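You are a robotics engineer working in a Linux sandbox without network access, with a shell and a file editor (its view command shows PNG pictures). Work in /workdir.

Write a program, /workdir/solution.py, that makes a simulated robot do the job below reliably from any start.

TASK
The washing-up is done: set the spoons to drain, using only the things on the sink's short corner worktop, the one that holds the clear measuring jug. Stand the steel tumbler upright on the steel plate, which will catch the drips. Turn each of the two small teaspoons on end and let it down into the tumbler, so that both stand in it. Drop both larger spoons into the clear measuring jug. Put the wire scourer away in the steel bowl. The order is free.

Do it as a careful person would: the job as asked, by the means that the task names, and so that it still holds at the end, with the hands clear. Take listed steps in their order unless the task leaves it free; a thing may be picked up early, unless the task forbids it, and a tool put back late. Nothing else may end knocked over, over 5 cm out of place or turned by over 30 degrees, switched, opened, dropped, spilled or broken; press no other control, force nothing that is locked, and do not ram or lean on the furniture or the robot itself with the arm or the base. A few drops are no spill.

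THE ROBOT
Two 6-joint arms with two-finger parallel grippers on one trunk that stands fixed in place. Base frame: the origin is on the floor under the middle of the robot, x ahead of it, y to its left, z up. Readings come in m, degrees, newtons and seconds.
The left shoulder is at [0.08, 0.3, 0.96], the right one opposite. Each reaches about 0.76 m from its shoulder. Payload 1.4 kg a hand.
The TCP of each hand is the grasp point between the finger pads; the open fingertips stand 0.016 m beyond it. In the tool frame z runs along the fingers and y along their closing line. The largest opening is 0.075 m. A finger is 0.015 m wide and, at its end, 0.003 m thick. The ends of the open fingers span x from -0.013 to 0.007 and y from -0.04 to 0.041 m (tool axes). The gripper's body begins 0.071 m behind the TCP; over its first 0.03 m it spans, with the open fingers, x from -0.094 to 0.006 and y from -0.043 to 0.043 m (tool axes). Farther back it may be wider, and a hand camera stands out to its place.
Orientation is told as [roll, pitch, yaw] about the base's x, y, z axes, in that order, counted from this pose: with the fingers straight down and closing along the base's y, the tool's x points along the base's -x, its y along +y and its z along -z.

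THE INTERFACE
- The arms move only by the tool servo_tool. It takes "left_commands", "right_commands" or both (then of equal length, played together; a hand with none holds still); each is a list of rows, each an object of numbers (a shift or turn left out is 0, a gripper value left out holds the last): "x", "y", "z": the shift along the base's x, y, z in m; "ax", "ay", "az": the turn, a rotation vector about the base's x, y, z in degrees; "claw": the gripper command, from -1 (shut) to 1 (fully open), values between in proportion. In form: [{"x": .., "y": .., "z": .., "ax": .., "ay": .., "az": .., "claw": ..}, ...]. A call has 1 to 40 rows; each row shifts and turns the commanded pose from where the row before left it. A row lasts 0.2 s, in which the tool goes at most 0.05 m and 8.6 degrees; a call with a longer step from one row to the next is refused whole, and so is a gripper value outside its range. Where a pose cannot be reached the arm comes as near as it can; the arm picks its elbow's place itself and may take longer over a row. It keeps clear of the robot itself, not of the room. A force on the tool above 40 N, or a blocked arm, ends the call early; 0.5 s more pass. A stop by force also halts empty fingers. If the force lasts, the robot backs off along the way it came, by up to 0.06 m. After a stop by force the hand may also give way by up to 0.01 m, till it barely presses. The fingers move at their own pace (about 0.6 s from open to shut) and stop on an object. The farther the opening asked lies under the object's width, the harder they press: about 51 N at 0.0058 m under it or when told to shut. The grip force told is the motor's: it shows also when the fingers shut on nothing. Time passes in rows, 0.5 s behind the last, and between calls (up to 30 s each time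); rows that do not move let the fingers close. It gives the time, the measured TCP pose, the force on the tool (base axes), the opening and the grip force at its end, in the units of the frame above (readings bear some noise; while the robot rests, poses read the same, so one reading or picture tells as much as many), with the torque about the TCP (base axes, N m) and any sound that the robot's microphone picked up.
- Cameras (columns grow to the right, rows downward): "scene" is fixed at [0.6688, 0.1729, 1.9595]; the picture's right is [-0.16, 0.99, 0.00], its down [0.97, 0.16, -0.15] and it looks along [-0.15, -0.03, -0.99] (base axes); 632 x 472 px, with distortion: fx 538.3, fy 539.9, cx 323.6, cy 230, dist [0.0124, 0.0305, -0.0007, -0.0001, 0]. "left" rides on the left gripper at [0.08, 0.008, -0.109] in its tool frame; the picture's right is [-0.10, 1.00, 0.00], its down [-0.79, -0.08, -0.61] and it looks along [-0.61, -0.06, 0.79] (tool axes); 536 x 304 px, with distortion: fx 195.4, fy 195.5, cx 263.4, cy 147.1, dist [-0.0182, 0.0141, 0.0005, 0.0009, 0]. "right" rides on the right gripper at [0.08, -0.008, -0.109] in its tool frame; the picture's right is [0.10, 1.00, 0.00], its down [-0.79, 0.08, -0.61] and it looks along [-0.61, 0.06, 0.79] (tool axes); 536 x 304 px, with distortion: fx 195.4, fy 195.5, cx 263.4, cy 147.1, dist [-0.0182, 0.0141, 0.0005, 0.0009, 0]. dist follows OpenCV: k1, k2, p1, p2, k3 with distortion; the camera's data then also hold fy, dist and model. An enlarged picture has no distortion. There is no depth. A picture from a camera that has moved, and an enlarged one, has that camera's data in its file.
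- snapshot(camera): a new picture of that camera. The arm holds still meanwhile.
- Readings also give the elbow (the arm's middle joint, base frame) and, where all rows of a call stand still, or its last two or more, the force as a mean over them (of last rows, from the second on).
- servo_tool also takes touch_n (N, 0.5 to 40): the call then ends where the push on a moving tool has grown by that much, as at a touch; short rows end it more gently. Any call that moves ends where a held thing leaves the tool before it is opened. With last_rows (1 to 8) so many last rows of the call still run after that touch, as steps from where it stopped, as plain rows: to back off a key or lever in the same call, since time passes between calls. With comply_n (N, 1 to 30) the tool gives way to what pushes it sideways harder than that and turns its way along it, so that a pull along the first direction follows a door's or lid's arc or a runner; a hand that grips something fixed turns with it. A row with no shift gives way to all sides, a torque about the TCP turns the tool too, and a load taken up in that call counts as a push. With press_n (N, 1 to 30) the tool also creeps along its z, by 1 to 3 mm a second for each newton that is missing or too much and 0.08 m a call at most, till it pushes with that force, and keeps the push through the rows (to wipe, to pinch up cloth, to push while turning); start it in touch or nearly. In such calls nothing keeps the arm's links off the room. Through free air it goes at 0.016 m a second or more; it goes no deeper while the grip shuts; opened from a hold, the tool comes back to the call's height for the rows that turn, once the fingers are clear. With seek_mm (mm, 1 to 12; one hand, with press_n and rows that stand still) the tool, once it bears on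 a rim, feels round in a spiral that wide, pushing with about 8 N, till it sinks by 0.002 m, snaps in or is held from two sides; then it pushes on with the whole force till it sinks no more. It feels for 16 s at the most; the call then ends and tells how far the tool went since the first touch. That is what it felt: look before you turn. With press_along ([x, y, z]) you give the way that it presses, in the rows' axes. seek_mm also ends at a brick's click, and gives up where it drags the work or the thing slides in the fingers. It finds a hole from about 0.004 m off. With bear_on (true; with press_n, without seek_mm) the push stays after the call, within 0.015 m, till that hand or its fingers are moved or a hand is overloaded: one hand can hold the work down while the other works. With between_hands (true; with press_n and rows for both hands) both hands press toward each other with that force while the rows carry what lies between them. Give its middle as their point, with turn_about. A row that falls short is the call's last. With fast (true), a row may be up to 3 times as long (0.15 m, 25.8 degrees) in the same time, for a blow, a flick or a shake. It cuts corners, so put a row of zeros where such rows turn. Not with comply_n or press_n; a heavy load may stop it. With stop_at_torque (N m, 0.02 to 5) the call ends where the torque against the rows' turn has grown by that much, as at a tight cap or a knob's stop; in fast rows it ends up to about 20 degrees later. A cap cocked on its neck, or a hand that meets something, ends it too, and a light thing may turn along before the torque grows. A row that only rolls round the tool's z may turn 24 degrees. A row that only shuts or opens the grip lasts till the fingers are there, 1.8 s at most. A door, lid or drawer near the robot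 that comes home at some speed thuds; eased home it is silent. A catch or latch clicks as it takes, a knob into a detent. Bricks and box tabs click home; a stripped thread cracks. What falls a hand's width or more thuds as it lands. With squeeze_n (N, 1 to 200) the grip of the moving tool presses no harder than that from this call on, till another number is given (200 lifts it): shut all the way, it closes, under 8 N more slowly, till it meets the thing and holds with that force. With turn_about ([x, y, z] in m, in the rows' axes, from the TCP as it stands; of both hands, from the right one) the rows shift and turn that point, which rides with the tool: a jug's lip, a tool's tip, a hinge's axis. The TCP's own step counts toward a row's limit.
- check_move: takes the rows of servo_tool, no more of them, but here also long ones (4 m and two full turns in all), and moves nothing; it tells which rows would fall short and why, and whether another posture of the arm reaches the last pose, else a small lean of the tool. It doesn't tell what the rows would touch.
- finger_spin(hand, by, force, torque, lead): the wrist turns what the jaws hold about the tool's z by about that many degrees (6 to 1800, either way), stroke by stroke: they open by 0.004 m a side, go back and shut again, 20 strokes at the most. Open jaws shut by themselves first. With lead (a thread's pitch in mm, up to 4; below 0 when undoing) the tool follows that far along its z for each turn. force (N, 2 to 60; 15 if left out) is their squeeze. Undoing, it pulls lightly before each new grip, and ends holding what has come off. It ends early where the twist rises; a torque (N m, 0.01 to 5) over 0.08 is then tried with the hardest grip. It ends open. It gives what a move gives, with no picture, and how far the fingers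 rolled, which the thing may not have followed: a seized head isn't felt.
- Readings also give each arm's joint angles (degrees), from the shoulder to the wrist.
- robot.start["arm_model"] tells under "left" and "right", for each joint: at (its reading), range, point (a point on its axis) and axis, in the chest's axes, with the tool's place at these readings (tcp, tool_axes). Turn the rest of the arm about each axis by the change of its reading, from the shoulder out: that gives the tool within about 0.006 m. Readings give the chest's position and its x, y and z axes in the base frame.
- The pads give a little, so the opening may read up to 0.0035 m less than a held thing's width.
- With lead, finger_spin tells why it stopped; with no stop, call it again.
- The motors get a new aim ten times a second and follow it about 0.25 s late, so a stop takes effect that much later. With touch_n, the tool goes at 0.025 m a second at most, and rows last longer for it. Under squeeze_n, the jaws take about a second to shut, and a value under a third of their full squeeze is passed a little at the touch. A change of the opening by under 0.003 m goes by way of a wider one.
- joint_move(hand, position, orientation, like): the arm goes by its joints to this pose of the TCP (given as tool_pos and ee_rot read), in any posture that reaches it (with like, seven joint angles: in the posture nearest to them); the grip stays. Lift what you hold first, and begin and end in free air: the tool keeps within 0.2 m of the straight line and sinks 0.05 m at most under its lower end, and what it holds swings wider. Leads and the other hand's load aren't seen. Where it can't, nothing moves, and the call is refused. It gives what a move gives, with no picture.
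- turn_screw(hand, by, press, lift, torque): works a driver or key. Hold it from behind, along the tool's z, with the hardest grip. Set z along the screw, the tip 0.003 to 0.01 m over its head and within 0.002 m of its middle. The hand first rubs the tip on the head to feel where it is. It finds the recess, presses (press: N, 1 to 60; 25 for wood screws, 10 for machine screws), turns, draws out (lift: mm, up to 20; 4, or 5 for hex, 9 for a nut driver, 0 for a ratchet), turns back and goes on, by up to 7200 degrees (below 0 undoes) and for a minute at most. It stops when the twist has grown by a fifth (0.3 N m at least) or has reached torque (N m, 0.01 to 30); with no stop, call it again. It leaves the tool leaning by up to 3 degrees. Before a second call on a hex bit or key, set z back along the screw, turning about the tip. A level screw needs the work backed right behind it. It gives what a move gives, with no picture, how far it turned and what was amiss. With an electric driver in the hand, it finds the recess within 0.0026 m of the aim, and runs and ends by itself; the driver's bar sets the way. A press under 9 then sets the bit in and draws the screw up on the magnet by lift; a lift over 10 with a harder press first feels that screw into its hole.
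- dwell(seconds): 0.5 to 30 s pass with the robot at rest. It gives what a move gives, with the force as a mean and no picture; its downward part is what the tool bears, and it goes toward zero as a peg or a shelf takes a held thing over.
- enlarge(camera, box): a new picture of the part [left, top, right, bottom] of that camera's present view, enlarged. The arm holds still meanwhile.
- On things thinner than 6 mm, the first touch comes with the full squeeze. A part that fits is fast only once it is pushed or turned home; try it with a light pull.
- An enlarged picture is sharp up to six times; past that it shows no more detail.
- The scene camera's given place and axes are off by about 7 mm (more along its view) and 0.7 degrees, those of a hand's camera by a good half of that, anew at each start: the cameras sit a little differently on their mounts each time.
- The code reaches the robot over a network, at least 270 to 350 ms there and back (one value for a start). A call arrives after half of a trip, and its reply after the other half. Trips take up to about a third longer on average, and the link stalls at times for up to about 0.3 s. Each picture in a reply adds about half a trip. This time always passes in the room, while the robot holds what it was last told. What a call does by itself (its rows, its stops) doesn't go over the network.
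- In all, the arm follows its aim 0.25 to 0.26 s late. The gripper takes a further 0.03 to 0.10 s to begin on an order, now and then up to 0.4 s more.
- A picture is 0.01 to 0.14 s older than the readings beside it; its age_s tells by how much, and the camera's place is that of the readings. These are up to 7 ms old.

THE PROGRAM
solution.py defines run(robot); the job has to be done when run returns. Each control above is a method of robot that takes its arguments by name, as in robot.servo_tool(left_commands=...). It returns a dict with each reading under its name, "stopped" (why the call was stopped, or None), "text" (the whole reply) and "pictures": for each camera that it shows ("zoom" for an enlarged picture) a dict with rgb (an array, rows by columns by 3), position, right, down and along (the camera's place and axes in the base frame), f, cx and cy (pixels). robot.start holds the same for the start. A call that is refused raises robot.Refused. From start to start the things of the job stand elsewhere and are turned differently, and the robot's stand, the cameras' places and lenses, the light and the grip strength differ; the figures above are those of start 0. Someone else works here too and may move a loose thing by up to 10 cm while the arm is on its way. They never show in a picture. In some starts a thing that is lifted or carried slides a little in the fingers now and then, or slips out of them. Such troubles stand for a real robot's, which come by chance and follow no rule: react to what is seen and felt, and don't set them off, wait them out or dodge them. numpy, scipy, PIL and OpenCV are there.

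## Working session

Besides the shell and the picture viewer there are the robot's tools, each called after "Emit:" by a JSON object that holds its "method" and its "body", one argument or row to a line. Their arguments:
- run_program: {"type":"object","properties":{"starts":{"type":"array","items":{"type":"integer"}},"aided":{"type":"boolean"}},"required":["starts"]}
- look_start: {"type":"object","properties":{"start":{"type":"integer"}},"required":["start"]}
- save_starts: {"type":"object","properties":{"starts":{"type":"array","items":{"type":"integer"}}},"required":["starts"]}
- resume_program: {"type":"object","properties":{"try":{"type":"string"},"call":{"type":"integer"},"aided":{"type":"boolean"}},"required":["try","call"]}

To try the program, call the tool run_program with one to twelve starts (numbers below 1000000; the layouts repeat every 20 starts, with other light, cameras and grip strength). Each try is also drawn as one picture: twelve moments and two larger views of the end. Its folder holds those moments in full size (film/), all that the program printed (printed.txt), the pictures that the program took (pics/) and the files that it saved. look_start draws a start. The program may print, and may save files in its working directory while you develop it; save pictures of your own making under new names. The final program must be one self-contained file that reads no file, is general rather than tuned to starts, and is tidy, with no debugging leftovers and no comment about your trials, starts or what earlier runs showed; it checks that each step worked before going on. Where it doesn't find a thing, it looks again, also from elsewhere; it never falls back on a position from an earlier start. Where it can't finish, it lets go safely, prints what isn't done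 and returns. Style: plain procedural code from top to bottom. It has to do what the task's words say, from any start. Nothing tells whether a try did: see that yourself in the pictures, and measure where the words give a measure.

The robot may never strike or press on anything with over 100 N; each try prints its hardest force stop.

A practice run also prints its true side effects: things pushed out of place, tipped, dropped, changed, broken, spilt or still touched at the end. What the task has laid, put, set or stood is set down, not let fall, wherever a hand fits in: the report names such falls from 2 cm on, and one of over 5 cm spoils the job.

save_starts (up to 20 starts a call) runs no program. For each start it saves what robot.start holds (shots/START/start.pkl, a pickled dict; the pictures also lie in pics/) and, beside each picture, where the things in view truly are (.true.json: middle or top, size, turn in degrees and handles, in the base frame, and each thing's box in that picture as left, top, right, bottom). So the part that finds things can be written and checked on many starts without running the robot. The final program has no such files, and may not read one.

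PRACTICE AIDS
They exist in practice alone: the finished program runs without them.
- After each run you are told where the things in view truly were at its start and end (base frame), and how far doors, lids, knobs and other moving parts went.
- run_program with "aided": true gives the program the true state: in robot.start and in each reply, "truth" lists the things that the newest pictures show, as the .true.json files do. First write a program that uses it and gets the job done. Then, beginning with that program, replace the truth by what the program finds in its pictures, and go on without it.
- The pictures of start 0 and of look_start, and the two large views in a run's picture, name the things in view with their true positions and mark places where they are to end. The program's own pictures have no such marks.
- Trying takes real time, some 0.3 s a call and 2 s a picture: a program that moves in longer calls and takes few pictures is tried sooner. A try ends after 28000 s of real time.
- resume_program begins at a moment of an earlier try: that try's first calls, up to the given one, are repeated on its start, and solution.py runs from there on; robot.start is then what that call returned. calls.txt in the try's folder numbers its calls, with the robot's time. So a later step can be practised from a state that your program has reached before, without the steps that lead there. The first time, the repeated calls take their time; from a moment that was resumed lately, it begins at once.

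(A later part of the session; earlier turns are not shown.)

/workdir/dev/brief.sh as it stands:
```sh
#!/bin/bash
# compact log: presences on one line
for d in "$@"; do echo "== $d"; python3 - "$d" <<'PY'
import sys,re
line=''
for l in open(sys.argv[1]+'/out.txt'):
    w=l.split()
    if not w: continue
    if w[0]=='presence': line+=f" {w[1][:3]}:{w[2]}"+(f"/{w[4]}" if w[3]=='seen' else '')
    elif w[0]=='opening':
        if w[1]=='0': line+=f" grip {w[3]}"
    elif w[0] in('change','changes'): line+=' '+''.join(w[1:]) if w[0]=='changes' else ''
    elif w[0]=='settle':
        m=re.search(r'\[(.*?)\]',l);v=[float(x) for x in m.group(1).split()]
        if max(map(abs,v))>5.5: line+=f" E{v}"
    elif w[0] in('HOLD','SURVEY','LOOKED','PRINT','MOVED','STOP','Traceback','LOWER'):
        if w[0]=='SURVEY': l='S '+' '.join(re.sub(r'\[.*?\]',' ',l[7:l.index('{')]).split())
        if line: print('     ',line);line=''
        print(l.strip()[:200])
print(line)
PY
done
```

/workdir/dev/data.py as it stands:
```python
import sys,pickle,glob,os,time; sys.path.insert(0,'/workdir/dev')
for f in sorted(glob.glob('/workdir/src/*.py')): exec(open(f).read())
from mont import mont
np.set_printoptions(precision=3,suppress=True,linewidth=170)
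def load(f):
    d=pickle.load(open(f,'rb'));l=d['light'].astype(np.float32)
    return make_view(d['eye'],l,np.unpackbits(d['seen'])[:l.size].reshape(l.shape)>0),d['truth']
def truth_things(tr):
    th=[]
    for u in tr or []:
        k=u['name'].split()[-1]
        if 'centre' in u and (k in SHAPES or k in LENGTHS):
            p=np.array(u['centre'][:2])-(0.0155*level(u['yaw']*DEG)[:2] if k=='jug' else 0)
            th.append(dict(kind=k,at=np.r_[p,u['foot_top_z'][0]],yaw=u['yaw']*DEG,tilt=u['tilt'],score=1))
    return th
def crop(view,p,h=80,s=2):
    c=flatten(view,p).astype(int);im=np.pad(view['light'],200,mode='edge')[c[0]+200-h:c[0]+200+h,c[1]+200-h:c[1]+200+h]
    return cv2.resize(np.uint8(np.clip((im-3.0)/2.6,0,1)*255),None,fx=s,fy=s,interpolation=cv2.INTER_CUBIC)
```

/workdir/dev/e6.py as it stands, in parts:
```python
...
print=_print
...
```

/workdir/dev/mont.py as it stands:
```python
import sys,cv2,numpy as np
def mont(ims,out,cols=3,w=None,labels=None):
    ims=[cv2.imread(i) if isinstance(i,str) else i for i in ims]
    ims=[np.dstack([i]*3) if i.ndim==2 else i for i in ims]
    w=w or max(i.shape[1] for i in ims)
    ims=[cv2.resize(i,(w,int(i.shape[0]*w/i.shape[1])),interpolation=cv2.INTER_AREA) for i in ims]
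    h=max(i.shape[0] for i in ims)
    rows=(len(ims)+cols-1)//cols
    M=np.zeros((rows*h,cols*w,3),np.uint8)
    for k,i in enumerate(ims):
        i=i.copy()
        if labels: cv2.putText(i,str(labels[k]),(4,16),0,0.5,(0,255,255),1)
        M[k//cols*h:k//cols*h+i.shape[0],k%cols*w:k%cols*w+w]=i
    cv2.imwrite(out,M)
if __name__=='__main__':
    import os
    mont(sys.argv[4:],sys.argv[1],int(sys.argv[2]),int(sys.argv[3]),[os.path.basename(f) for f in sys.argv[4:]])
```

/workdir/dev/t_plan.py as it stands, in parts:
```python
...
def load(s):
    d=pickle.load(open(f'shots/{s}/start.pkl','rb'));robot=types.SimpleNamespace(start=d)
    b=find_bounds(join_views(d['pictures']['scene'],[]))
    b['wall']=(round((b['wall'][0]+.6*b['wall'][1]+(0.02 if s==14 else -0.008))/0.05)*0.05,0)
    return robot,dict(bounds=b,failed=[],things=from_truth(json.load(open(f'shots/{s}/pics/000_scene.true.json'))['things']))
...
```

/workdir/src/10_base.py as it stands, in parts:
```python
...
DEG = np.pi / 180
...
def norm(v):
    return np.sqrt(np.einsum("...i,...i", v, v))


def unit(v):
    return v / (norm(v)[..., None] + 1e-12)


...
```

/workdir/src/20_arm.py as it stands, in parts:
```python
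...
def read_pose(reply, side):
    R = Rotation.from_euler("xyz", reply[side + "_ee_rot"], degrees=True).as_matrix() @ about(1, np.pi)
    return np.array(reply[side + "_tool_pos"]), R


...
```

```bash
cd /workdir; dev/brief.sh runs/013_start{17,5,18} | grep -v '^S '
```

```text
== runs/013_start17
       [('jug',0),('tumbler',0)]
LOOKED left 6 [ 0.48  0.24 -0.5  -1.17 -0.57 -2.02  0.56] 9 9 n31 t67.2
       [('jug',0),('tumbler',1)]
LOOKED right 4 [ 0.19  0.1   0.11 -1.42  0.45  1.45  0.31] 9 9 n49 t111.8
HOLD scourer right cost 1.0/3.6 beta 70 end -1 lever 0.027 width 0.0380  n49 t111.8
       sco:0.34 sco:0.42 sco:0.38 sco:0.43 grip 0.0375 bow:0.90
LOWER -7/5 -2/7 -1/7 0/9 -2/11 err [ 0. -0. -2.] gap 9  entry off [ 2.  5. -0.] low -9 tilt 23 n71 t155.3
       bow:0.91
       [('jug',0),('tumbler',1)]
HOLD tumbler left cost 0.2/1.0 beta 25 end -1 lever 0.073 width 0.0660  n84 t167.5
       tum:0.97 tum:0.97 tum:0.97 tum:0.97 grip 0.0663 pla:0.92
LOWER -4/-6 -2/2 5/8 err [3. 0. 5.] gap 7  entry off [ 3. -2. -3.] low -4 tilt 1 n108 t209.7
       pla:0.92
       [('jug',0),('tumbler',1207)]
HOLD spoon left cost 0.9/1.7 beta -20 end -1 lever 0.164 width 0.0389  n121 t223.1
       spo:0.46/46 spo:0.03/48
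PRINT take: the spoon no longer shows where it was n127 t243.3
       [('jug',0),('tumbler',0)]
HOLD spoon left cost 1.6/3.2 beta -20 end 1 lever 0.150 width 0.0114  n137 t252.3
       spo:0.77/47 spo:0.76/46 spo:0.76/46 spo:0.73/46 grip 0.0107 jug:0.79
LOWER 1/-11 -6/-17 -2/-19 2/-16 3/6 -1/5 -0/6 -1/5 -2/3 -3/6 err [ 1.  0. -3.] gap 23  entry off [-1.  0. -3.] low -3 tilt 87/87 n164 t314.0
       jug:0.84
       [('jug',1472),('tumbler',0)]
HOLD teaspoon left cost 0.7/2.7 beta -10 end 1 lever 0.092 width 0.0068  n177 t328.2
       tea:0.67/69 tea:0.64/68 tea:0.63/69 tea:0.56/69 grip 0.0064 tum:0.90
LOWER -5/-15 -2/-13 0/5 1/9 -3/7 -2/7 1/9 err [-1. -0.  1.] gap 21  entry off [-1. -1. -1.] low -3 tilt 71/71 n203 t386.3
       tum:0.57
       [('jug',0),('tumbler',291)]
HOLD spoon left cost 1.5/5.0 beta -30 end -1 lever 0.164 width 0.0389  n216 t400.7
       spo:0.27/48 spo:0.19/48 spo:0.27/48 spo:0.16/50
PRINT take: the spoon no longer shows where it was n225 t435.5
       [('jug',0),('tumbler',0)]
HOLD spoon left cost 4.5/7.7 beta -30 end -1 lever 0.164 width 0.0389  n235 t446.2
       spo:0.29/49 spo:0.18/48 spo:0.19/48 spo:0.18/48 grip 0.0363 jug:0.79
LOWER -1/-19 -9/-19 -9/-18 -7/-17 -2/2 -1/5 -4/4 -4/4 -0/5 -2/3 -6/-3 -1/3 0/4 err [-0.  0.  0.] gap 16  entry off [-1.  3. -1.] low -2 tilt 86/86 n267 t521.4
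       jug:0.83
       [('jug',1907),('tumbler',0)]
HOLD teaspoon left cost 1.0/8.1 beta -30 end 1 lever 0.065 width 0.0044 RELAY n280 t535.8
       tea:0.78/78 tea:0.77/80 tea:0.76/80 tea:0.69/80 grip 0.005
LOWER -1/3 -0/3 -0/4 err [-1.  0. -0.] gap 3  n297 t578.0
       [('jug',0),('tumbler',0)]
HOLD teaspoon left cost 0.7/2.7 beta -10 end 1 lever 0.092 width 0.0068  n308 t588.2
       tea:0.67/70 tea:0.64/69 tea:0.62/69 tea:0.56/69 grip 0.0065 tum:0.89
MOVED tumbler [767. 376. 870.] tilt 0 from [757. 374. 877.] hand 0.071 n 336 t 650.1
LOWER -9/-17 2/-15 2/8 2/10 -5/6 -4/3 5/11 -1/13 13/27 err [ 3. -0. 14.] gap 34  entry off [-1. -0. -0.] low -3 tilt 72/72 n337 t651.9
       tum:0.15
PRINT put: the tumbler no longer shows where it was n339 t651.9
LOWER 1/4 -0/3 -1/3 err [ 0. -1. -1.] gap 2  entry off [-5.  3.  2.] low -3 tilt 1/0 n344 t670.5
       [('jug',0),('tumbler',1704)]
HOLD teaspoon left cost 3.0/3.7 beta 0 end 1 lever 0.098 width 0.0077  n355 t680.9
       tea:0.74/62 tea:0.71/63 tea:0.65/65 tea:0.63/65 grip 0.0069 tum:0.87
LOWER -6/7 1/7 -8/6 -8/-3 3/0 -2/7 -1/6 -4/1 6/7 18/25 err [ 4. -1. 19.] gap 33  entry off [-1.  0. -0.] low -1 tilt 86/86 n383 t744.4
       tum:0.03
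PRINT put: the tumbler no longer shows where it was n385 t744.4
LOWER 0/4 -1/3 0/4 err [ 1. -0.  0.] gap 4  entry off [-6.  3.  2.] low -3 tilt 1/0 n390 t763.4
       [('jug',0),('tumbler',1685)]
HOLD teaspoon left cost 3.7/4.8 beta -10 end 1 lever 0.101 width 0.0077  n401 t774.0
       tea:0.68/63 tea:0.64/61 tea:0.62/63 tea:0.52/64 grip 0.007 tum:0.90
LOWER 6/8 -2/7 -5/2 -1/0 0/1 2/3 -1/2 1/4 6/10 18/28 err [ 3. -0. 20.] gap 33  entry off [-1. -1.  1.] low 1 tilt 84/84 n427 t837.3
       tum:0.10
PRINT put: the tumbler no longer shows where it was n429 t837.3
LOWER 2/4 -0/4 0/4 err [1. 0. 0.] gap 4  entry off [-4.  4.  3.] low -3 tilt 2/0 n434 t856.6
       [('jug',0),('tumbler',1445)]
HOLD teaspoon left cost 3.2/7.6 beta 0 end 1 lever 0.079 width 0.0060  n445 t866.8
       tea:0.72/80 tea:0.69/78 tea:0.68/76 tea:0.62/77 grip 0.0057 tum:0.86
MOVED tumbler [780. 377. 870.] tilt 0 from [767. 376. 870.] hand 0.058 n 472 t 932.1
LOWER 8/10 -6/4 -4/0 4/5 3/7 -4/5 -1/4 -5/1 6/7 err [1. 1. 6.] gap 33  entry off [-2.  0. -1.] low -2 tilt 85/85 n472 t932.1
       tum:0.36
       [('jug',0),('tumbler',1136)]
PRINT The job is done. n485 t946.5

== runs/013_start5
       [('jug',0),('tumbler',0)]
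LOOKED left 6 [-0.29  0.36 -0.63 -1.22  0.56 -0.1   0.53] 9 9 n31 t67.7
HOLD tumbler left cost 0.0/0.0 beta 25 end -1 lever 0.073 width 0.0660  n31 t67.7
       tum:0.95 tum:0.95 tum:0.94 tum:0.89 grip 0.0653 pla:0.91
LOWER 1/1 -4/-0 2/5 err [ 2. -1.  2.] gap 4  entry off [-0. -0. -1.] low -2 tilt 1 n55 t113.5
       pla:0.91
       [('jug',0),('tumbler',576)]
HOLD spoon left cost 0.7/2.0 beta -10 end 1 lever 0.137 width 0.0104  n68 t126.3
       spo:0.81/50 spo:0.78/50 spo:0.79/50 spo:0.78/50 grip 0.0097 jug:0.76
LOWER 4/3 -2/7 -3/6 -3/5 4/3 -7/-1 -3/-4 2/-2 2/3 -4/-0 err [-0.  1. -4.] gap 22  entry off [-2. -1. -2.] low -3 tilt 85/84 n95 t184.4
       jug:0.76
       [('jug',1723),('tumbler',0)]
HOLD spoon left cost 0.6/1.8 beta -10 end -1 lever 0.160 width 0.0389  n108 t198.6
       spo:0.55/50 spo:0.51/48 spo:0.48/48 spo:0.47/48 grip 0.0384 jug:0.83
LOWER -7/-17 1/-15 0/-14 -2/-16 2/4 -2/2 1/4 -1/5 -1/4 -1/3 -0/5 -2/4 -5/3 err [-1.  2. -5.] gap 11  entry off [-2. -1. -2.] low -3 tilt 84/84 n137 t265.0
       jug:0.78
       [('jug',2098),('tumbler',0)]
HOLD teaspoon left cost 0.5/0.8 beta 0 end -1 lever 0.115 width 0.0288  n150 t279.1
       tea:0.69/60 tea:0.65/58 tea:0.62/59 tea:0.63/60 grip 0.0275 tum:0.74
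LOWER 2/5 1/5 -0/5 -0/5 0/5 -1/4 0/4 -1/4 err [-0.  0. -1.] gap 13  entry off [-0. -2.  1.] low 0 tilt 78/78 n173 t329.7
       tum:0.35
       [('jug',1),('tumbler',397)]
       [('jug',0),('tumbler',0)]
LOOKED right 4 [ 0.42 -0.12  0.56  1.01 -3.6  -2.41  0.57] 6 6 n204 t391.7
HOLD scourer right cost 1.0/4.5 beta 60 end -1 lever 0.027 width 0.0380  n204 t391.7
       sco:0.58 sco:0.57 sco:0.54 sco:0.52 grip 0.036 bow:0.91
LOWER -11/-12 3/-10 -6/3 -5/1 0/8 err [-1.  0.  0.] gap 14  entry off [-3.  4. -2.] low -15 tilt 20 n225 t443.0
       bow:0.91
       [('jug',0),('tumbler',0)]
HOLD teaspoon left cost 1.7/6.4 beta -30 end -1 lever 0.121 width 0.0288  n238 t455.9
       tea:0.59/60 tea:0.53/58 tea:0.53/58 tea:0.41/59 grip 0.0259 tum:0.83
LOWER 2/5 -2/3 3/6 -1/5 -1/6 -1/5 1/5 -2/4 1/4 err [-1.  1.  1.] gap 28  entry off [-2.  2.  1.] low -3 tilt 60/60 n263 t515.4
       tum:0.19
PRINT put: the tumbler no longer shows where it was n265 t515.4
LOWER -1/3 -4/-0 1/2 err [3. 1. 1.] gap 3  entry off [ 1. -1.  2.] low -4 tilt 3/0 n270 t534.6
       [('jug',0),('tumbler',0)]
HOLD teaspoon left cost 1.0/7.8 beta 0 end -1 lever 0.057 width 0.0060 RELAY n281 t547.5
       tea:0.65/67 tea:0.67/68 tea:0.65/64 tea:0.73/54 grip 0.0058
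LOWER 0/4 -1/3 -1/3 err [-2. -1. -1.] gap 3  n300 t594.6
       [('jug',0),('tumbler',0)]
HOLD teaspoon left cost 0.6/1.0 beta -10 end -1 lever 0.119 width 0.0288  n311 t605.4
       tea:0.63/58 tea:0.61/57 tea:0.43/58 tea:0.54/58 grip 0.0271 tum:0.80
LOWER 2/3 -1/3 -1/2 -0/3 -4/2 1/2 1/3 -0/3 -0/3 -0/3 err [-1. -1. -0.] gap 14  entry off [-1. -2.  0.] low -1 tilt 77/77 n336 t660.4
       tum:0.32
       [('jug',0),('tumbler',905)]
PRINT The job is done. n349 t673.4

== runs/013_start18
STOP 24 left hand out of reach, approached as far as the arm can row 8 (row 8: joint 4 at its end (1 is at the shoulder); short by 0.006 m and 2.0 degrees)
PRINT travel: the left arm stopped: a row fell short n25 t64.9
       [('jug',0),('tumbler',0)]
LOOKED left 5 [ 0.21  0.69 -1.1  -5.55 -0.45 -0.67 -0.33] 9 9 n33 t69.2
       [('jug',0),('tumbler',1)]
LOOKED right 4 [-0.55  0.6   0.06  3.    1.45  1.86  0.18] 9 9 n51 t114.0
HOLD scourer right cost 1.0/2.9 beta 60 end -1 lever 0.027 width 0.0380  n51 t114.0
       sco:0.47 sco:0.46 sco:0.42 sco:0.34 grip 0.0374 bow:0.91
LOWER -16/-16 5/-11 -7/3 2/-1 -6/7 err [ 0. -1. -6.] gap 5  entry off [3. 4. 0.] low -4 tilt 8 n72 t158.3
       bow:0.92
       [('jug',0),('tumbler',0)]
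HOLD tumbler left cost 0.1/0.1 beta 25 end -1 lever 0.073 width 0.0660  n85 t170.7
       tum:0.97 tum:0.97 tum:0.97 tum:0.97 grip 0.0653 pla:0.93
LOWER -0/2 -2/5 3/7 err [ 1. -0.  3.] gap 5  entry off [-3.  1. -2.] low -2 tilt 1 n111 t220.0
       pla:0.93
       [('jug',0),('tumbler',1293)]
HOLD spoon left cost 0.9/3.3 beta -20 end -1 lever 0.164 width 0.0389  n124 t233.5
       spo:0.49/48 spo:0.48/47 spo:0.47/48 spo:0.48/48 grip 0.0364 jug:0.81
LOWER 16/12 -18/-6 4/-5 -4/-1 2/1 -1/2 -1/3 -2/4 5/2 6/3 -8/3 err [-1. -1. -8.] gap 8  entry off [-27.   7.  -5.] low -8 tilt 101/78 n152 t294.3
       jug:0.81
       [('jug',1449),('tumbler',0)]
HOLD teaspoon left cost 0.7/1.0 beta -10 end -1 lever 0.119 width 0.0288  n165 t308.6
       tea:0.62/56 tea:0.54/56 tea:0.54/57 tea:0.51/58 grip 0.0267 tum:0.94
LOWER -1/7 -2/6 -1/8 -1/7 -1/7 -0/7 -1/7 -0/6 err [ 0.  1. -0.] gap 13  entry off [-1. -1.  2.] low 0 tilt 78/78 n189 t360.3
       tum:0.92
       [('jug',0),('tumbler',356)]
HOLD teaspoon left cost 0.7/2.7 beta -10 end 1 lever 0.092 width 0.0068  n202 t374.1
       tea:0.80/67 tea:0.78/67 tea:0.78/70 tea:0.75/68 grip 0.0063 tum:0.92
LOWER 7/-4 -0/5 1/8 -2/6 1/7 0/8 -0/8 -2/6 2/8 err [1. 0. 2.] gap 22  entry off [-3. -2.  1.] low -1 tilt 72/72 n228 t435.4
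       tum:0.75
       [('jug',0),('tumbler',528)]
HOLD spoon left cost 0.4/9.8 beta -20 end -1 lever 0.085 width 0.0081 RELAY n241 t449.3
       spo:0.55/64 spo:0.48/60 spo:0.52/57 spo:0.55/55 grip 0.0069
LOWER -1/3 -2/3 -3/1 err [-1. -1. -3.] gap 3  n259 t490.8
       [('jug',0),('tumbler',0)]
HOLD spoon left cost 0.9/7.5 beta -20 end -1 lever 0.164 width 0.0389  n270 t500.8
       spo:0.47/48 spo:0.47/46 spo:0.48/48 spo:0.46/48 grip 0.0371 jug:0.77
LOWER 11/10 -21/-9 -2/-13 1/4 2/6 0/6 -2/4 1/5 11/16 err [ 0. -1. 24.] gap 80  entry off [-19.   5.   0.] low -2 tilt 101/79 n296 t558.3
       jug:0.75
       [('jug',2407),('tumbler',0)]
PRINT The job is done. n309 t572.0
```

```bash
cd /workdir && dev/brief.sh runs/013_start{9,15,13} | grep -v '^S ' | grep -v "^ *\[('jug" | cut -c1-180; python3 - <<'EOF'
import pickle
L=pickle.load(open('runs/013_start17/log.pkl','rb'));last=None
for i,(n,k,r) in enumerate(L):
    if i>100 and r.get('truth'):
        t=[(u['centre'],u['tilt']) for u in r['truth'] if u['name']=='steel tumbler']
        s=[(u['centre'],u['tilt'],u['yaw']) for u in r['truth'] if u['name']=='teaspoon' and u['centre'][0]>0.7]
        if t and (t,s)!=last: print(i,t,s);last=(t,s)
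EOF
```

```text
== runs/013_start9
LOOKED left 6 [-0.38  0.42 -0.4   4.95  1.51  2.6   0.57] 9 9 n37 t68.9
HOLD tumbler left cost 0.0/0.1 beta 25 end -1 lever 0.073 width 0.0660  n37 t68.9
       tum:0.97 tum:0.97 tum:0.97 tum:0.96 grip 0.066 pla:0.92
LOWER 2/-23 -11/-4 3/-3 err [3. 1. 3.] gap 5  entry off [-4. -1. -3.] low -4 tilt 1 n63 t118.2
       pla:0.92
HOLD spoon left cost 0.7/1.3 beta -10 end -1 lever 0.160 width 0.0389  n79 t131.8
       spo:0.49/50 spo:0.45/50 E[4.0, 0.0, 9.3] spo:0.47/50 spo:0.37/48 grip 0.0383 jug:0.72
LOWER -10/-22 6/-16 -4/-1 -5/-14 -3/-17 1/-16 0/5 0/5 -0/5 -1/4 -1/3 err [-1. -0. -1.] gap 15  entry off [ 1.  2. -1.] low -3 tilt 83/84 n108 t197.8
       jug:0.72
MOVED spoon [771. 207. 904.] tilt 53 from [752. 214. 928.] hand 0.124 n 111 t 200.7
HOLD teaspoon left cost 0.6/0.9 beta -10 end -1 lever 0.119 width 0.0288  n124 t211.0
       tea:0.63/54 tea:0.53/58 tea:0.56/57 tea:0.59/58 grip 0.0272 tum:0.86
LOWER -10/-1 -6/-17 -0/-17 1/7 1/8 1/9 0/9 -1/8 err [ 0. -1. -1.] gap 13  entry off [1. 3. 2.] low 1 tilt 78/79 n154 t279.9
       tum:0.73
HOLD teaspoon left cost 0.7/2.7 beta -10 end 1 lever 0.092 width 0.0068  n170 t294.0
       tea:0.84/69 tea:0.82/71 tea:0.80/69 tea:0.84/70 grip 0.0061 tum:0.85
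LOWER -15/-20 5/-15 -2/-17 0/-17 1/6 1/7 -1/7 1/9 0/9 err [ 0. -1.  0.] gap 21  entry off [-1.  1. -3.] low -6 tilt 72/72 n196 t362.0
       tum:0.73
HOLD spoon left cost 2.5/5.2 beta -30 end -1 lever 0.161 width 0.0389  n212 t376.6
       spo:0.47/51 spo:0.50/51 spo:0.51/50 spo:0.43/50 grip 0.0363 jug:0.72
MOVED spoon [ 774.  208. 1090.] tilt 77 from [ 763.  206. 1080.] hand 0.101 n 228 t 427.6
MOVED spoon [ 770.  213. 1069.] tilt 78 from [ 763.  206. 1080.] hand 0.101 n 230 t 430.2
LOWER -7/-20 3/-17 -0/-17 -0/-17 -2/1 2/4 1/5 1/6 0/6 -1/5 1/6 -1/5 0/6 err [-0.  1.  0.] gap 16  entry off [0. 0. 2.] low -1 tilt 77/77 n240 t445.2
       jug:0.72
MOVED spoon [779. 220. 905.] tilt 55 from [771. 207. 904.] hand 0.132 n 243 t 448.3
HOLD scourer left cost 0.0/6.4 beta 50 end -1 lever 0.027 width 0.0380  n256 t458.8
MOVED scourer [441. -13. 838.] tilt 0 from [431. -34. 837.] hand 0.1 n 257 t 474.5
MOVED scourer [464.  30. 837.] tilt 0 from [441. -13. 838.] hand 0.124 n 258 t 475.9
       sco:0.04
PRINT take: the scourer no longer shows where it was n259 t475.9
HOLD scourer left cost 0.0/6.3 beta 50 end -1 lever 0.027 width 0.0380  n272 t485.1
       sco:0.45 sco:0.38 sco:0.35 sco:0.17 grip 0.0363 E[10.9, 0.7, 7.5] bow:0.90
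LOWER -3/6 -3/3 -4/5 -2/0 err [ 2. -2. -2.] gap 15  entry off [-5.  1. -1.] low -9 tilt 19 n295 t534.5
       bow:0.91
PRINT The job is done. n311 t547.0

== runs/013_start15
LOOKED left 5 [ 0.13  0.16 -0.56  5.03 -0.63  1.5   0.42] 9 9 n35 t67.5
HOLD scourer left cost 0.0/0.6 beta 60 end -1 lever 0.027 width 0.0380  n35 t67.5
       sco:0.48 sco:0.58 sco:0.59 sco:0.54 grip 0.0359 bow:0.92
LOWER -7/-13 4/-9 -5/4 0/5 -2/3 err [-0.  0. -2.] gap 6  entry off [-2.  1.  0.] low -4 tilt 8 n56 t115.7
       bow:0.91
HOLD tumbler left cost 0.0/0.0 beta 30 end -1 lever 0.073 width 0.0660  n72 t127.6
       tum:0.96 tum:0.96 tum:0.94 tum:0.77 grip 0.0659 pla:0.92
LOWER -11/-5 -9/-17 4/-13 err [2. 0. 4.] gap 6  entry off [-5. -0. -1.] low -0 tilt 1 n96 t178.4
       pla:0.92
HOLD spoon left cost 0.5/0.8 beta 0 end -1 lever 0.156 width 0.0389  n112 t192.2
       spo:0.60/48 spo:0.56/48 spo:0.52/48 spo:0.50/48 grip 0.0383 jug:0.82
LOWER -1/-10 -1/-11 0/-11 -2/2 -4/-9 -0/-9 -2/1 -3/1 -3/2 -3/1 -4/1 err [ 0.  1. -4.] gap 12  entry off [-2. -3.  5.] low 3 tilt 78/78 n141 t256.5
       jug:0.83
MOVED spoon [602. 261. 902.] tilt 51 from [588. 253. 929.] hand 0.117 n 144 t 259.6
HOLD teaspoon left cost 0.5/0.8 beta 0 end -1 lever 0.115 width 0.0288  n157 t268.4
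       tea:0.73/56 tea:0.72/58 tea:0.70/58 tea:0.71/58 grip 0.0273 tum:0.84
LOWER 0/-11 -5/-16 1/-15 -1/7 0/7 -1/7 -2/6 -1/8 err [ 0.  0. -1.] gap 13  entry off [-0. -1.  5.] low 4 tilt 78/78 n182 t334.0
       tum:0.63
HOLD teaspoon left cost 4.2/4.4 beta 0 end -1 lever 0.116 width 0.0288  n198 t348.5
       tea:0.74/58 tea:0.71/57 tea:0.59/58 tea:0.58/57 grip 0.0273 tum:0.84
LOWER -16/-19 5/-14 -7/2 -5/-11 -7/-18 3/-15 -3/6 -2/5 -1/8 -1/7 err [ 0.  0. -1.] gap 13  entry off [-3. -5.  2.] low 0 tilt 78/79 n225 t419.6
       tum:0.55
HOLD spoon left cost 4.1/7.3 beta -30 end -1 lever 0.161 width 0.0389  n241 t434.1
       spo:0.44/48 spo:0.44/50 spo:0.43/50 spo:0.45/50 grip 0.0371 jug:0.82
LOWER 0/-1 -1/-8 -0/-8 -4/0 -3/1 -3/1 -5/1 -2/1 -4/0 -3/-0 -5/0 -6/0 -3/-0 err [-0.  0. -3.] gap 13  entry off [0. 2. 5.] low -0 tilt 67/66 n270 t502.4
       jug:0.83
PRINT The job is done. n286 t515.2

== runs/013_start13
LOOKED left 6 [ 0.12  0.76 -0.92  4.73  0.24  0.68  0.3 ] 9 9 n31 t66.4
HOLD scourer left cost 0.0/0.5 beta 80 end -1 lever 0.027 width 0.0380  n31 t66.4
       sco:0.65 sco:0.63 sco:0.63 sco:0.65 grip 0.0393 bow:0.90
LOWER -1/-7 -1/-8 1/-8 0/-8 -1/-8 err [ 0.  0. -1.] gap 7  entry off [-4.  1. -2.] low -6 tilt 7 n58 t114.9
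       bow:0.89
HOLD tumbler left cost 0.0/0.0 beta 25 end -1 lever 0.073 width 0.0660  n71 t126.3
       tum:0.19
PRINT take: the tumbler no longer shows where it was n76 t141.5
HOLD tumbler left cost 0.0/0.0 beta 25 end -1 lever 0.073 width 0.0660  n86 t153.2
       tum:0.95 tum:0.93 tum:0.92 tum:0.82 grip 0.0666 pla:0.91
LOWER -0/3 -1/1 4/6 err [1. 1. 4.] gap 5  entry off [ 0.  1. -2.] low -3 tilt 1 n110 t197.9
       pla:0.91
HOLD spoon left cost 0.7/2.0 beta -10 end 1 lever 0.137 width 0.0104  n123 t211.4
       spo:0.77/50 spo:0.74/50 spo:0.65/50 spo:0.70/51 grip 0.0097 jug:0.72
LOWER 2/8 -3/8 -1/7 -2/4 -0/4 -4/2 -5/-2 3/2 -3/-1 -2/1 err [-2.  1. -2.] gap 25  entry off [-2. -4.  2.] low 1 tilt 85/84 n149 t267.8
       jug:0.76
HOLD spoon left cost 0.7/3.3 beta -10 end 1 lever 0.137 width 0.0104  n162 t281.0
       spo:0.74/48 spo:0.73/48 spo:0.73/50 spo:0.70/50 grip 0.0097 jug:0.72
LOWER -4/-16 -4/-17 -1/3 0/3 -0/3 1/5 -3/4 -0/4 2/6 -2/5 0/6 -1/5 err [ 1. -0. -1.] gap 25  entry off [-1. -4.  1.] low 0 tilt 86/86 n190 t349.0
       jug:0.79
MOVED spoon [779. 289. 904.] tilt 59 from [792. 286. 909.] hand 0.106 n 193 t 351.9
HOLD teaspoon left cost 0.5/0.8 beta 0 end -1 lever 0.115 width 0.0288  n203 t362.2
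       tea:0.76/60 tea:0.60/58 tea:0.63/60 tea:0.58/60 grip 0.0271 tum:0.86
LOWER -0/9 -3/8 -2/7 -3/7 -0/7 -2/7 1/9 err [-0. -0.  1.] gap 15  entry off [ 0. -1.  3.] low 2 tilt 77/78 n227 t414.7
       tum:0.53
MOVED teaspoon [675. 554. 895.] tilt 54 from [671. 549. 907.] hand 0.123 n 231 t 420.3
HOLD teaspoon left cost 1.9/6.0 beta -10 end 1 lever 0.083 width 0.0060  n240 t428.6
       tea:0.75/69 tea:0.69/73 tea:0.70/76 tea:0.72/77 grip 0.0059 tum:0.84
LOWER -7/5 -4/4 1/7 1/8 -0/8 -6/7 -3/6 -2/7 -0/7 err [ 0. -0. -0.] gap 27  entry off [-1.  1.  1.] low -2 tilt 66/66 n265 t492.1
       tum:0.41
PRINT The job is done. n278 t506.1

101 [([0.505, 0.391, 0.866], 0)] []
102 [([0.49, 0.39, 0.895], 1)] []
103 [([0.755, 0.372, 0.908], 1)] []
106 [([0.754, 0.373, 0.89], 1)] []
107 [([0.757, 0.374, 0.877], 0)] []
108 [([0.76, 0.375, 0.871], 1)] []
111 [([0.761, 0.376, 0.87], 0)] []
190 [([0.761, 0.376, 0.87], 0)] [([0.775, 0.375, 1.01], 71, -175.0)]
191 [([0.761, 0.376, 0.87], 0)] [([0.778, 0.377, 1.002], 71, -176.0)]
192 [([0.761, 0.376, 0.87], 0)] [([0.781, 0.377, 1.011], 72, -176.0)]
193 [([0.761, 0.376, 0.87], 0)] [([0.779, 0.377, 1.001], 71, -176.0)]
194 [([0.761, 0.376, 0.87], 0)] [([0.778, 0.377, 1.001], 71, -176.0)]
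197 [([0.761, 0.376, 0.87], 0)] [([0.776, 0.377, 0.982], 70, -176.0)]
198 [([0.761, 0.376, 0.87], 0)] [([0.774, 0.377, 0.971], 71, -176.0)]
199 [([0.761, 0.376, 0.87], 0)] [([0.773, 0.377, 0.962], 71, -176.0)]
200 [([0.761, 0.376, 0.87], 0)] [([0.774, 0.377, 0.949], 71, -176.0)]
201 [([0.761, 0.376, 0.87], 0)] [([0.771, 0.378, 0.932], 72, -175.0)]
202 [([0.761, 0.376, 0.87], 0)] [([0.771, 0.377, 0.919], 71, -175.0)]
203 [([0.761, 0.376, 0.87], 0)] [([0.77, 0.377, 0.908], 72, -175.0)]
204 [([0.761, 0.376, 0.87], 0)] [([0.769, 0.377, 0.906], 72, -175.0)]
206 [([0.761, 0.376, 0.87], 0)] [([0.777, 0.378, 0.891], 66, -176.0)]
321 [([0.761, 0.376, 0.87], 0)] [([0.775, 0.374, 1.043], 72, -176.0), ([0.777, 0.378, 0.891], 66, -176.0)]
322 [([0.761, 0.376, 0.87], 0)] [([0.779, 0.377, 1.028], 71, -176.0), ([0.777, 0.378, 0.891], 66, -176.0)]
323 [([0.761, 0.376, 0.87], 0)] [([0.78, 0.378, 1.047], 73, -175.0), ([0.777, 0.378, 0.891], 66, -176.0)]
324 [([0.761, 0.376, 0.87], 0)] [([0.777, 0.378, 1.028], 71, -175.0), ([0.777, 0.378, 0.891], 66, -176.0)]
325 [([0.761, 0.376, 0.87], 0)] [([0.779, 0.377, 1.036], 72, -176.0), ([0.777, 0.378, 0.891], 66, -176.0)]
328 [([0.761, 0.376, 0.87], 0)] [([0.778, 0.377, 1.012], 70, -176.0), ([0.777, 0.378, 0.891], 66, -176.0)]
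329 [([0.761, 0.376, 0.87], 0)] [([0.776, 0.377, 1.008], 72, -176.0), ([0.777, 0.378, 0.891], 66, -176.0)]
330 [([0.761, 0.376, 0.87], 0)] [([0.776, 0.378, 0.996], 72, -176.0), ([0.777, 0.378, 0.891], 66, -176.0)]
331 [([0.761, 0.376, 0.87], 0)] [([0.775, 0.377, 0.98], 72, -176.0), ([0.777, 0.378, 0.891], 66, -176.0)]
332 [([0.761, 0.376, 0.87], 0)] [([0.774, 0.377, 0.959], 71, -176.0), ([0.777, 0.378, 0.891], 66, -176.0)]
333 [([0.761, 0.376, 0.87], 0)] [([0.772, 0.377, 0.946], 71, -176.0), ([0.777, 0.378, 0.891], 66, -176.0)]
334 [([0.761, 0.376, 0.87], 0)] [([0.772, 0.377, 0.94], 72, -176.0), ([0.777, 0.378, 0.891], 66, -176.0)]
335 [([0.762, 0.376, 0.87], 0)] [([0.771, 0.378, 0.921], 72, -176.0), ([0.778, 0.378, 0.891], 66, -175.0)]
336 [([0.767, 0.376, 0.87], 0)] [([0.774, 0.378, 0.921], 74, -176.0), ([0.783, 0.378, 0.891], 67, -175.0)]
340 [([0.767, 0.376, 0.87], 0)] [([0.777, 0.377, 1.036], 71, -176.0), ([0.782, 0.376, 0.891], 65, 180.0)]
341 [([0.767, 0.376, 0.87], 0)] [([0.782, 0.376, 0.891], 65, 180.0)]
368 [([0.767, 0.376, 0.87], 0)] [([0.766, 0.373, 1.046], 86, 175.0), ([0.782, 0.376, 0.891], 65, 180.0)]
369 [([0.767, 0.376, 0.87], 0)] [([0.768, 0.375, 1.033], 85, 177.0), ([0.782, 0.376, 0.891], 65, 180.0)]
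370 [([0.767, 0.376, 0.87], 0)] [([0.769, 0.376, 1.039], 86, 175.0), ([0.782, 0.376, 0.891], 65, 180.0)]
373 [([0.767, 0.376, 0.87], 0)] [([0.769, 0.376, 1.02], 85, 177.0), ([0.782, 0.376, 0.891], 65, 180.0)]
374 [([0.767, 0.376, 0.87], 0)] [([0.77, 0.377, 1.013], 84, 177.0), ([0.782, 0.376, 0.891], 65, 180.0)]
375 [([0.767, 0.376, 0.87], 0)] [([0.768, 0.377, 0.99], 83, 180.0), ([0.782, 0.376, 0.891], 65, 180.0)]
376 [([0.767, 0.376, 0.87], 0)] [([0.77, 0.378, 0.977], 82, -180.0), ([0.782, 0.376, 0.891], 65, 180.0)]
377 [([0.767, 0.376, 0.87], 0)] [([0.773, 0.377, 0.974], 82, 180.0), ([0.782, 0.376, 0.891], 65, 180.0)]
378 [([0.767, 0.376, 0.87], 0)] [([0.772, 0.378, 0.956], 81, -180.0), ([0.782, 0.376, 0.891], 65, 180.0)]
379 [([0.767, 0.376, 0.87], 0)] [([0.772, 0.378, 0.943], 80, -179.0), ([0.782, 0.376, 0.891], 65, 180.0)]
380 [([0.767, 0.376, 0.87], 0)] [([0.774, 0.377, 0.927], 79, -179.0), ([0.784, 0.376, 0.892], 68, -178.0)]
381 [([0.768, 0.376, 0.87], 0)] [([0.776, 0.378, 0.922], 79, -179.0), ([0.787, 0.375, 0.893], 71, 178.0)]
382 [([0.772, 0.377, 0.87], 0)] [([0.78, 0.378, 0.922], 80, 180.0), ([0.792, 0.376, 0.893], 71, 178.0)]
386 [([0.773, 0.377, 0.87], 0)] [([0.767, 0.376, 1.028], 84, 180.0), ([0.789, 0.375, 0.892], 67, 177.0)]
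387 [([0.773, 0.377, 0.87], 0)] [([0.789, 0.375, 0.892], 67, 177.0)]
414 [([0.773, 0.377, 0.87], 0)] [([0.773, 0.373, 1.042], 84, -176.0), ([0.789, 0.375, 0.892], 67, 177.0)]
415 [([0.773, 0.377, 0.87], 0)] [([0.773, 0.374, 1.042], 84, -176.0), ([0.789, 0.375, 0.892], 67, 177.0)]
417 [([0.773, 0.377, 0.87], 0)] [([0.774, 0.375, 1.034], 84, -176.0), ([0.789, 0.375, 0.892], 67, 177.0)]
418 [([0.773, 0.377, 0.87], 0)] [([0.775, 0.375, 1.012], 82, -175.0), ([0.789, 0.375, 0.892], 67, 177.0)]
419 [([0.773, 0.377, 0.87], 0)] [([0.775, 0.375, 0.994], 80, -175.0), ([0.789, 0.375, 0.892], 67, 177.0)]
420 [([0.773, 0.377, 0.87], 0)] [([0.776, 0.376, 0.984], 79, -177.0), ([0.789, 0.375, 0.892], 67, 177.0)]
421 [([0.773, 0.377, 0.87], 0)] [([0.778, 0.376, 0.972], 79, -175.0), ([0.789, 0.375, 0.892], 67, 177.0)]
422 [([0.773, 0.377, 0.87], 0)] [([0.779, 0.375, 0.96], 78, -176.0), ([0.789, 0.375, 0.892], 67, 177.0)]
423 [([0.773, 0.377, 0.87], 0)] [([0.779, 0.376, 0.942], 76, -175.0), ([0.789, 0.375, 0.892], 67, 177.0)]
424 [([0.773, 0.377, 0.87], 0)] [([0.78, 0.377, 0.931], 75, -176.0), ([0.789, 0.375, 0.892], 67, 177.0)]
425 [([0.774, 0.377, 0.87], 0)] [([0.783, 0.377, 0.921], 74, -176.0), ([0.791, 0.376, 0.892], 69, 179.0)]
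426 [([0.777, 0.377, 0.87], 0)] [([0.786, 0.377, 0.921], 75, -176.0), ([0.795, 0.376, 0.892], 69, 179.0)]
427 [([0.777, 0.377, 0.87], 0)] [([0.786, 0.378, 0.921], 75, -176.0), ([0.795, 0.376, 0.892], 69, 180.0)]
430 [([0.778, 0.377, 0.87], 0)] [([0.774, 0.376, 1.028], 84, -177.0), ([0.791, 0.376, 0.89], 65, -180.0)]
431 [([0.778, 0.377, 0.87], 0)] [([0.791, 0.376, 0.89], 65, -180.0)]
459 [([0.778, 0.377, 0.87], 0)] [([0.777, 0.377, 1.046], 84, -178.0), ([0.791, 0.376, 0.89], 65, -180.0)]
460 [([0.778, 0.377, 0.87], 0)] [([0.78, 0.378, 1.032], 83, -175.0), ([0.791, 0.376, 0.89], 65, -180.0)]
461 [([0.778, 0.377, 0.87], 0)] [([0.781, 0.379, 1.04], 85, -175.0), ([0.791, 0.376, 0.89], 65, -180.0)]
463 [([0.778, 0.377, 0.87], 0)] [([0.781, 0.379, 1.041], 85, -175.0), ([0.791, 0.376, 0.89], 65, -180.0)]
464 [([0.778, 0.377, 0.87], 0)] [([0.781, 0.379, 1.035], 84, -177.0), ([0.791, 0.376, 0.89], 65, -180.0)]
465 [([0.778, 0.377, 0.87], 0)] [([0.782, 0.378, 1.007], 81, -176.0), ([0.791, 0.376, 0.89], 65, -180.0)]
466 [([0.778, 0.377, 0.87], 0)] [([0.782, 0.379, 0.995], 80, -174.0), ([0.791, 0.376, 0.89], 65, -180.0)]
467 [([0.778, 0.377, 0.87], 0)] [([0.785, 0.378, 0.989], 79, -175.0), ([0.791, 0.376, 0.89], 65, -180.0)]
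468 [([0.778, 0.377, 0.87], 0)] [([0.785, 0.379, 0.973], 77, -175.0), ([0.791, 0.376, 0.89], 65, -180.0)]
469 [([0.778, 0.377, 0.87], 0)] [([0.785, 0.379, 0.953], 76, -175.0), ([0.791, 0.376, 0.89], 65, -180.0)]
470 [([0.778, 0.377, 0.87], 0)] [([0.785, 0.379, 0.941], 75, -175.0), ([0.791, 0.376, 0.89], 65, -180.0)]
471 [([0.778, 0.377, 0.87], 0)] [([0.786, 0.38, 0.923], 72, -176.0), ([0.792, 0.376, 0.89], 65, -179.0)]
472 [([0.78, 0.377, 0.87], 0)] [([0.788, 0.38, 0.92], 73, -176.0), ([0.795, 0.375, 0.891], 66, -179.0)]
475 [([0.78, 0.377, 0.87], 0)] [([0.792, 0.382, 0.89], 64, -174.0), ([0.795, 0.376, 0.891], 68, -178.0)]
```

```bash
cd /workdir && cat > dev/t_hand.py <<'EOF'
exec(open('dev/data.py').read())
# pose of the held spoon in the tool's frame (from the truth), call by call
for run in sys.argv[1:]:
    L=pickle.load(open(run+'/log.pkl','rb'));print('==',run);line=''
    for i,(n,k,r) in enumerate(L):
        if n!='servo_tool' or not r.get('truth'): continue
        w=r['left_gripper_width'];p,R=read_pose(r,'left')
        if r['left_gripper_force']<5 or w>0.05:
            if line: print(line);line=''
            continue
        c=[u for u in r['truth'] if u['name'].endswith('spoon')]
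        if not c: continue
        u=min(c,key=lambda u:norm(np.array(u['centre'])-p));d=(np.array(u['centre'])-p)@R
        if norm(d)>0.1: continue
        ax=unit(np.array(u['handles'][0])-u['centre'])@R
        a=np.arctan(ax[2]/ax[0])/DEG
        if not line: line=f"{u['name'][:3]} w{w*1e3:.1f} F{r['left_gripper_force']:.0f}:";last=None;n0=0
        if n0<7: line+=f" {i}:{a:.0f}({d[0]*1e3:.0f},{d[2]*1e3:.0f})w{w*1e3:.1f}"
        n0+=1
EOF
python3 dev/t_hand.py runs/013_start{18,17,9} runs/011_start18 runs/010_start18 | cut -c1-220
```

```text
== runs/013_start18
spo w36.4 F60: 137:-12(76,-12)w36.4 138:-13(75,-11)w36.4 139:-12(24,-51)w36.4 142:-16(54,-64)w36.4 143:-15(32,-40)w36.4 144:-15(34,-37)w36.4 145:-14(33,-35)w36.4
tea w26.7 F60: 176:-4(52,6)w26.7 177:-2(52,6)w26.7 178:-4(29,-19)w26.7 179:-4(29,-18)w26.7 182:-4(29,-19)w26.7 183:-3(28,-19)w26.7 184:-4(29,-19)w26.7
tea w6.3 F60: 213:-4(24,7)w6.3 214:-3(24,7)w6.3 215:-5(5,-18)w6.3 216:-7(5,-19)w6.3 217:-4(5,-18)w6.3 220:-4(5,-17)w6.3 221:-3(4,-17)w6.3
spo w6.9 F60: 253:-13(-3,6)w6.9 254:-14(-4,7)w6.9 255:-11(-8,5)w6.9 256:-12(-8,5)w6.9 257:-13(-8,5)w6.9 258:-13(-8,5)w6.9 259:-11(-8,5)w6.9
spo w37.1 F60: 281:-12(72,-13)w37.1 282:-13(72,-12)w37.1 283:-14(32,-45)w37.1 284:-14(31,-47)w37.1 287:-18(65,-62)w37.1 288:-14(35,-35)w37.1 289:-14(35,-31)w37.1
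== runs/013_start17
spo w10.7 F57: 150:-19(61,-13)w10.7 151:-21(60,-12)w10.7 152:-19(54,-17)w10.7 155:-21(54,-17)w10.7 156:-20(54,-17)w10.7 157:-19(54,-17)w10.7 158:-18(53,-16)w10.7
tea w6.4 F57: 188:-8(25,5)w6.4 189:-11(25,5)w6.4 190:-11(21,0)w6.4 191:-8(20,1)w6.4 192:-9(21,0)w6.4 193:-8(21,1)w6.4 194:-11(22,0)w6.4
spo w36.3 F57: 247:-26(68,-30)w36.3 248:-29(69,-28)w36.6 249:-28(60,-32)w36.6 250:-26(60,-33)w36.6 251:-29(61,-32)w36.6 252:-29(62,-32)w36.6 255:-28(62,-32)w36.6
tea w5.0 F58: 291:-29(2,8)w5.0 292:-29(2,9)w5.0 293:-31(2,6)w5.0 294:-28(3,6)w5.0 295:-28(2,6)w5.0 296:-28(2,6)w5.0 297:-31(2,5)w5.0
tea w6.5 F57: 319:-8(25,5)w6.5 320:-8(25,6)w6.5 321:-8(21,1)w6.5 322:-8(21,1)w6.5 323:-9(23,1)w6.5 324:-9(22,0)w6.5 325:-11(21,-0)w6.5
tea w6.9 F57: 366:2(29,10)w6.9 367:-1(28,10)w6.9 368:2(23,4)w6.9 369:0(24,4)w6.9 370:-1(24,4)w6.9 373:1(24,4)w6.9 374:1(24,4)w6.9
tea w7.0 F57: 412:-7(32,4)w7.0 413:-7(32,5)w7.0 414:-9(26,-1)w7.0 417:-11(25,-1)w7.0 418:-9(26,-0)w7.0 419:-10(27,-1)w7.0 420:-9(27,-1)w7.0
tea w5.7 F57: 457:2(10,9)w5.7 458:-0(9,10)w5.7 459:1(5,3)w5.7 460:2(6,4)w5.7 461:1(7,3)w5.7 464:2(6,4)w5.7 465:1(6,3)w5.7
== runs/013_start9
spo w38.3 F54: 93:-12(76,-5)w38.3 94:-13(74,-3)w38.3 95:-12(96,5)w38.3 98:-14(98,5)w38.3 99:-13(99,5)w38.3 100:-14(96,6)w38.3 101:-14(97,6)w38.3
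tea w27.2 F54: 140:-15(54,-0)w27.2 141:-14(53,2)w27.2 142:-15(77,10)w27.2 143:-15(78,10)w27.2 144:-15(78,10)w27.2 147:-14(78,10)w27.2 148:-14(80,9)w27.2
tea w6.1 F54: 182:-15(30,7)w6.1 183:-15(30,9)w6.1 184:-17(53,14)w6.1 185:-16(54,14)w6.1 188:-18(54,15)w6.1 189:-16(54,16)w6.1 190:-16(53,16)w6.1
spo w36.3 F54: 223:-35(71,-21)w36.3 224:-32(72,-20)w36.3 225:-33(97,-17)w36.3 232:-34(98,-15)w36.5 233:-34(98,-15)w36.5 234:-32(97,-15)w36.5 235:-32(97,-15)w36.5
== runs/011_start18
spo w37.3 F60: 131:-14(73,-11)w37.3 132:-14(72,-11)w37.3 133:-12(31,-41)w37.3 134:-11(24,-39)w37.3 135:-14(30,-40)w37.3 136:-12(29,-40)w37.3 139:-15(31,-34)w37.3
tea w27.3 F60: 190:-3(51,6)w27.3 191:-3(48,40)w0.0 192:-3(47,40)w0.0
tea w6.4 F60: 214:-4(25,7)w6.4 215:-7(26,6)w6.4 216:-5(4,-17)w6.4 217:-7(5,-18)w6.4 220:-3(5,-17)w6.4 221:-4(4,-17)w6.4 222:-4(4,-17)w6.4
tea w26.1 F60: 247:-4(52,5)w26.1 248:-3(51,6)w26.1 249:-1(29,-20)w26.0 250:-4(29,-19)w26.2 253:-1(28,-19)w26.1 254:-4(28,-18)w26.1 255:-1(27,-18)w26.1
spo w6.8 F60: 281:-15(-2,5)w6.8 282:-13(-2,5)w6.8 283:-17(-13,10)w6.8 284:-18(-13,10)w6.8 285:-16(-14,10)w6.8 286:-17(-13,11)w6.8
spo w9.6 F60: 312:-11(50,-4)w9.6 313:-12(50,-4)w9.6 314:-4(12,-33)w9.6 315:-5(15,-36)w9.6 316:-3(12,-35)w9.6 317:-5(12,-36)w9.6 320:-10(59,-44)w9.6
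spo w37.9 F60: 355:-4(58,1)w37.9 356:-5(58,2)w37.9 357:-4(45,-30)w37.9 358:-3(44,-31)w37.9 359:-5(42,-29)w37.9 362:-4(39,-21)w37.9 363:-3(39,-21)w37.9
== runs/010_start18
```

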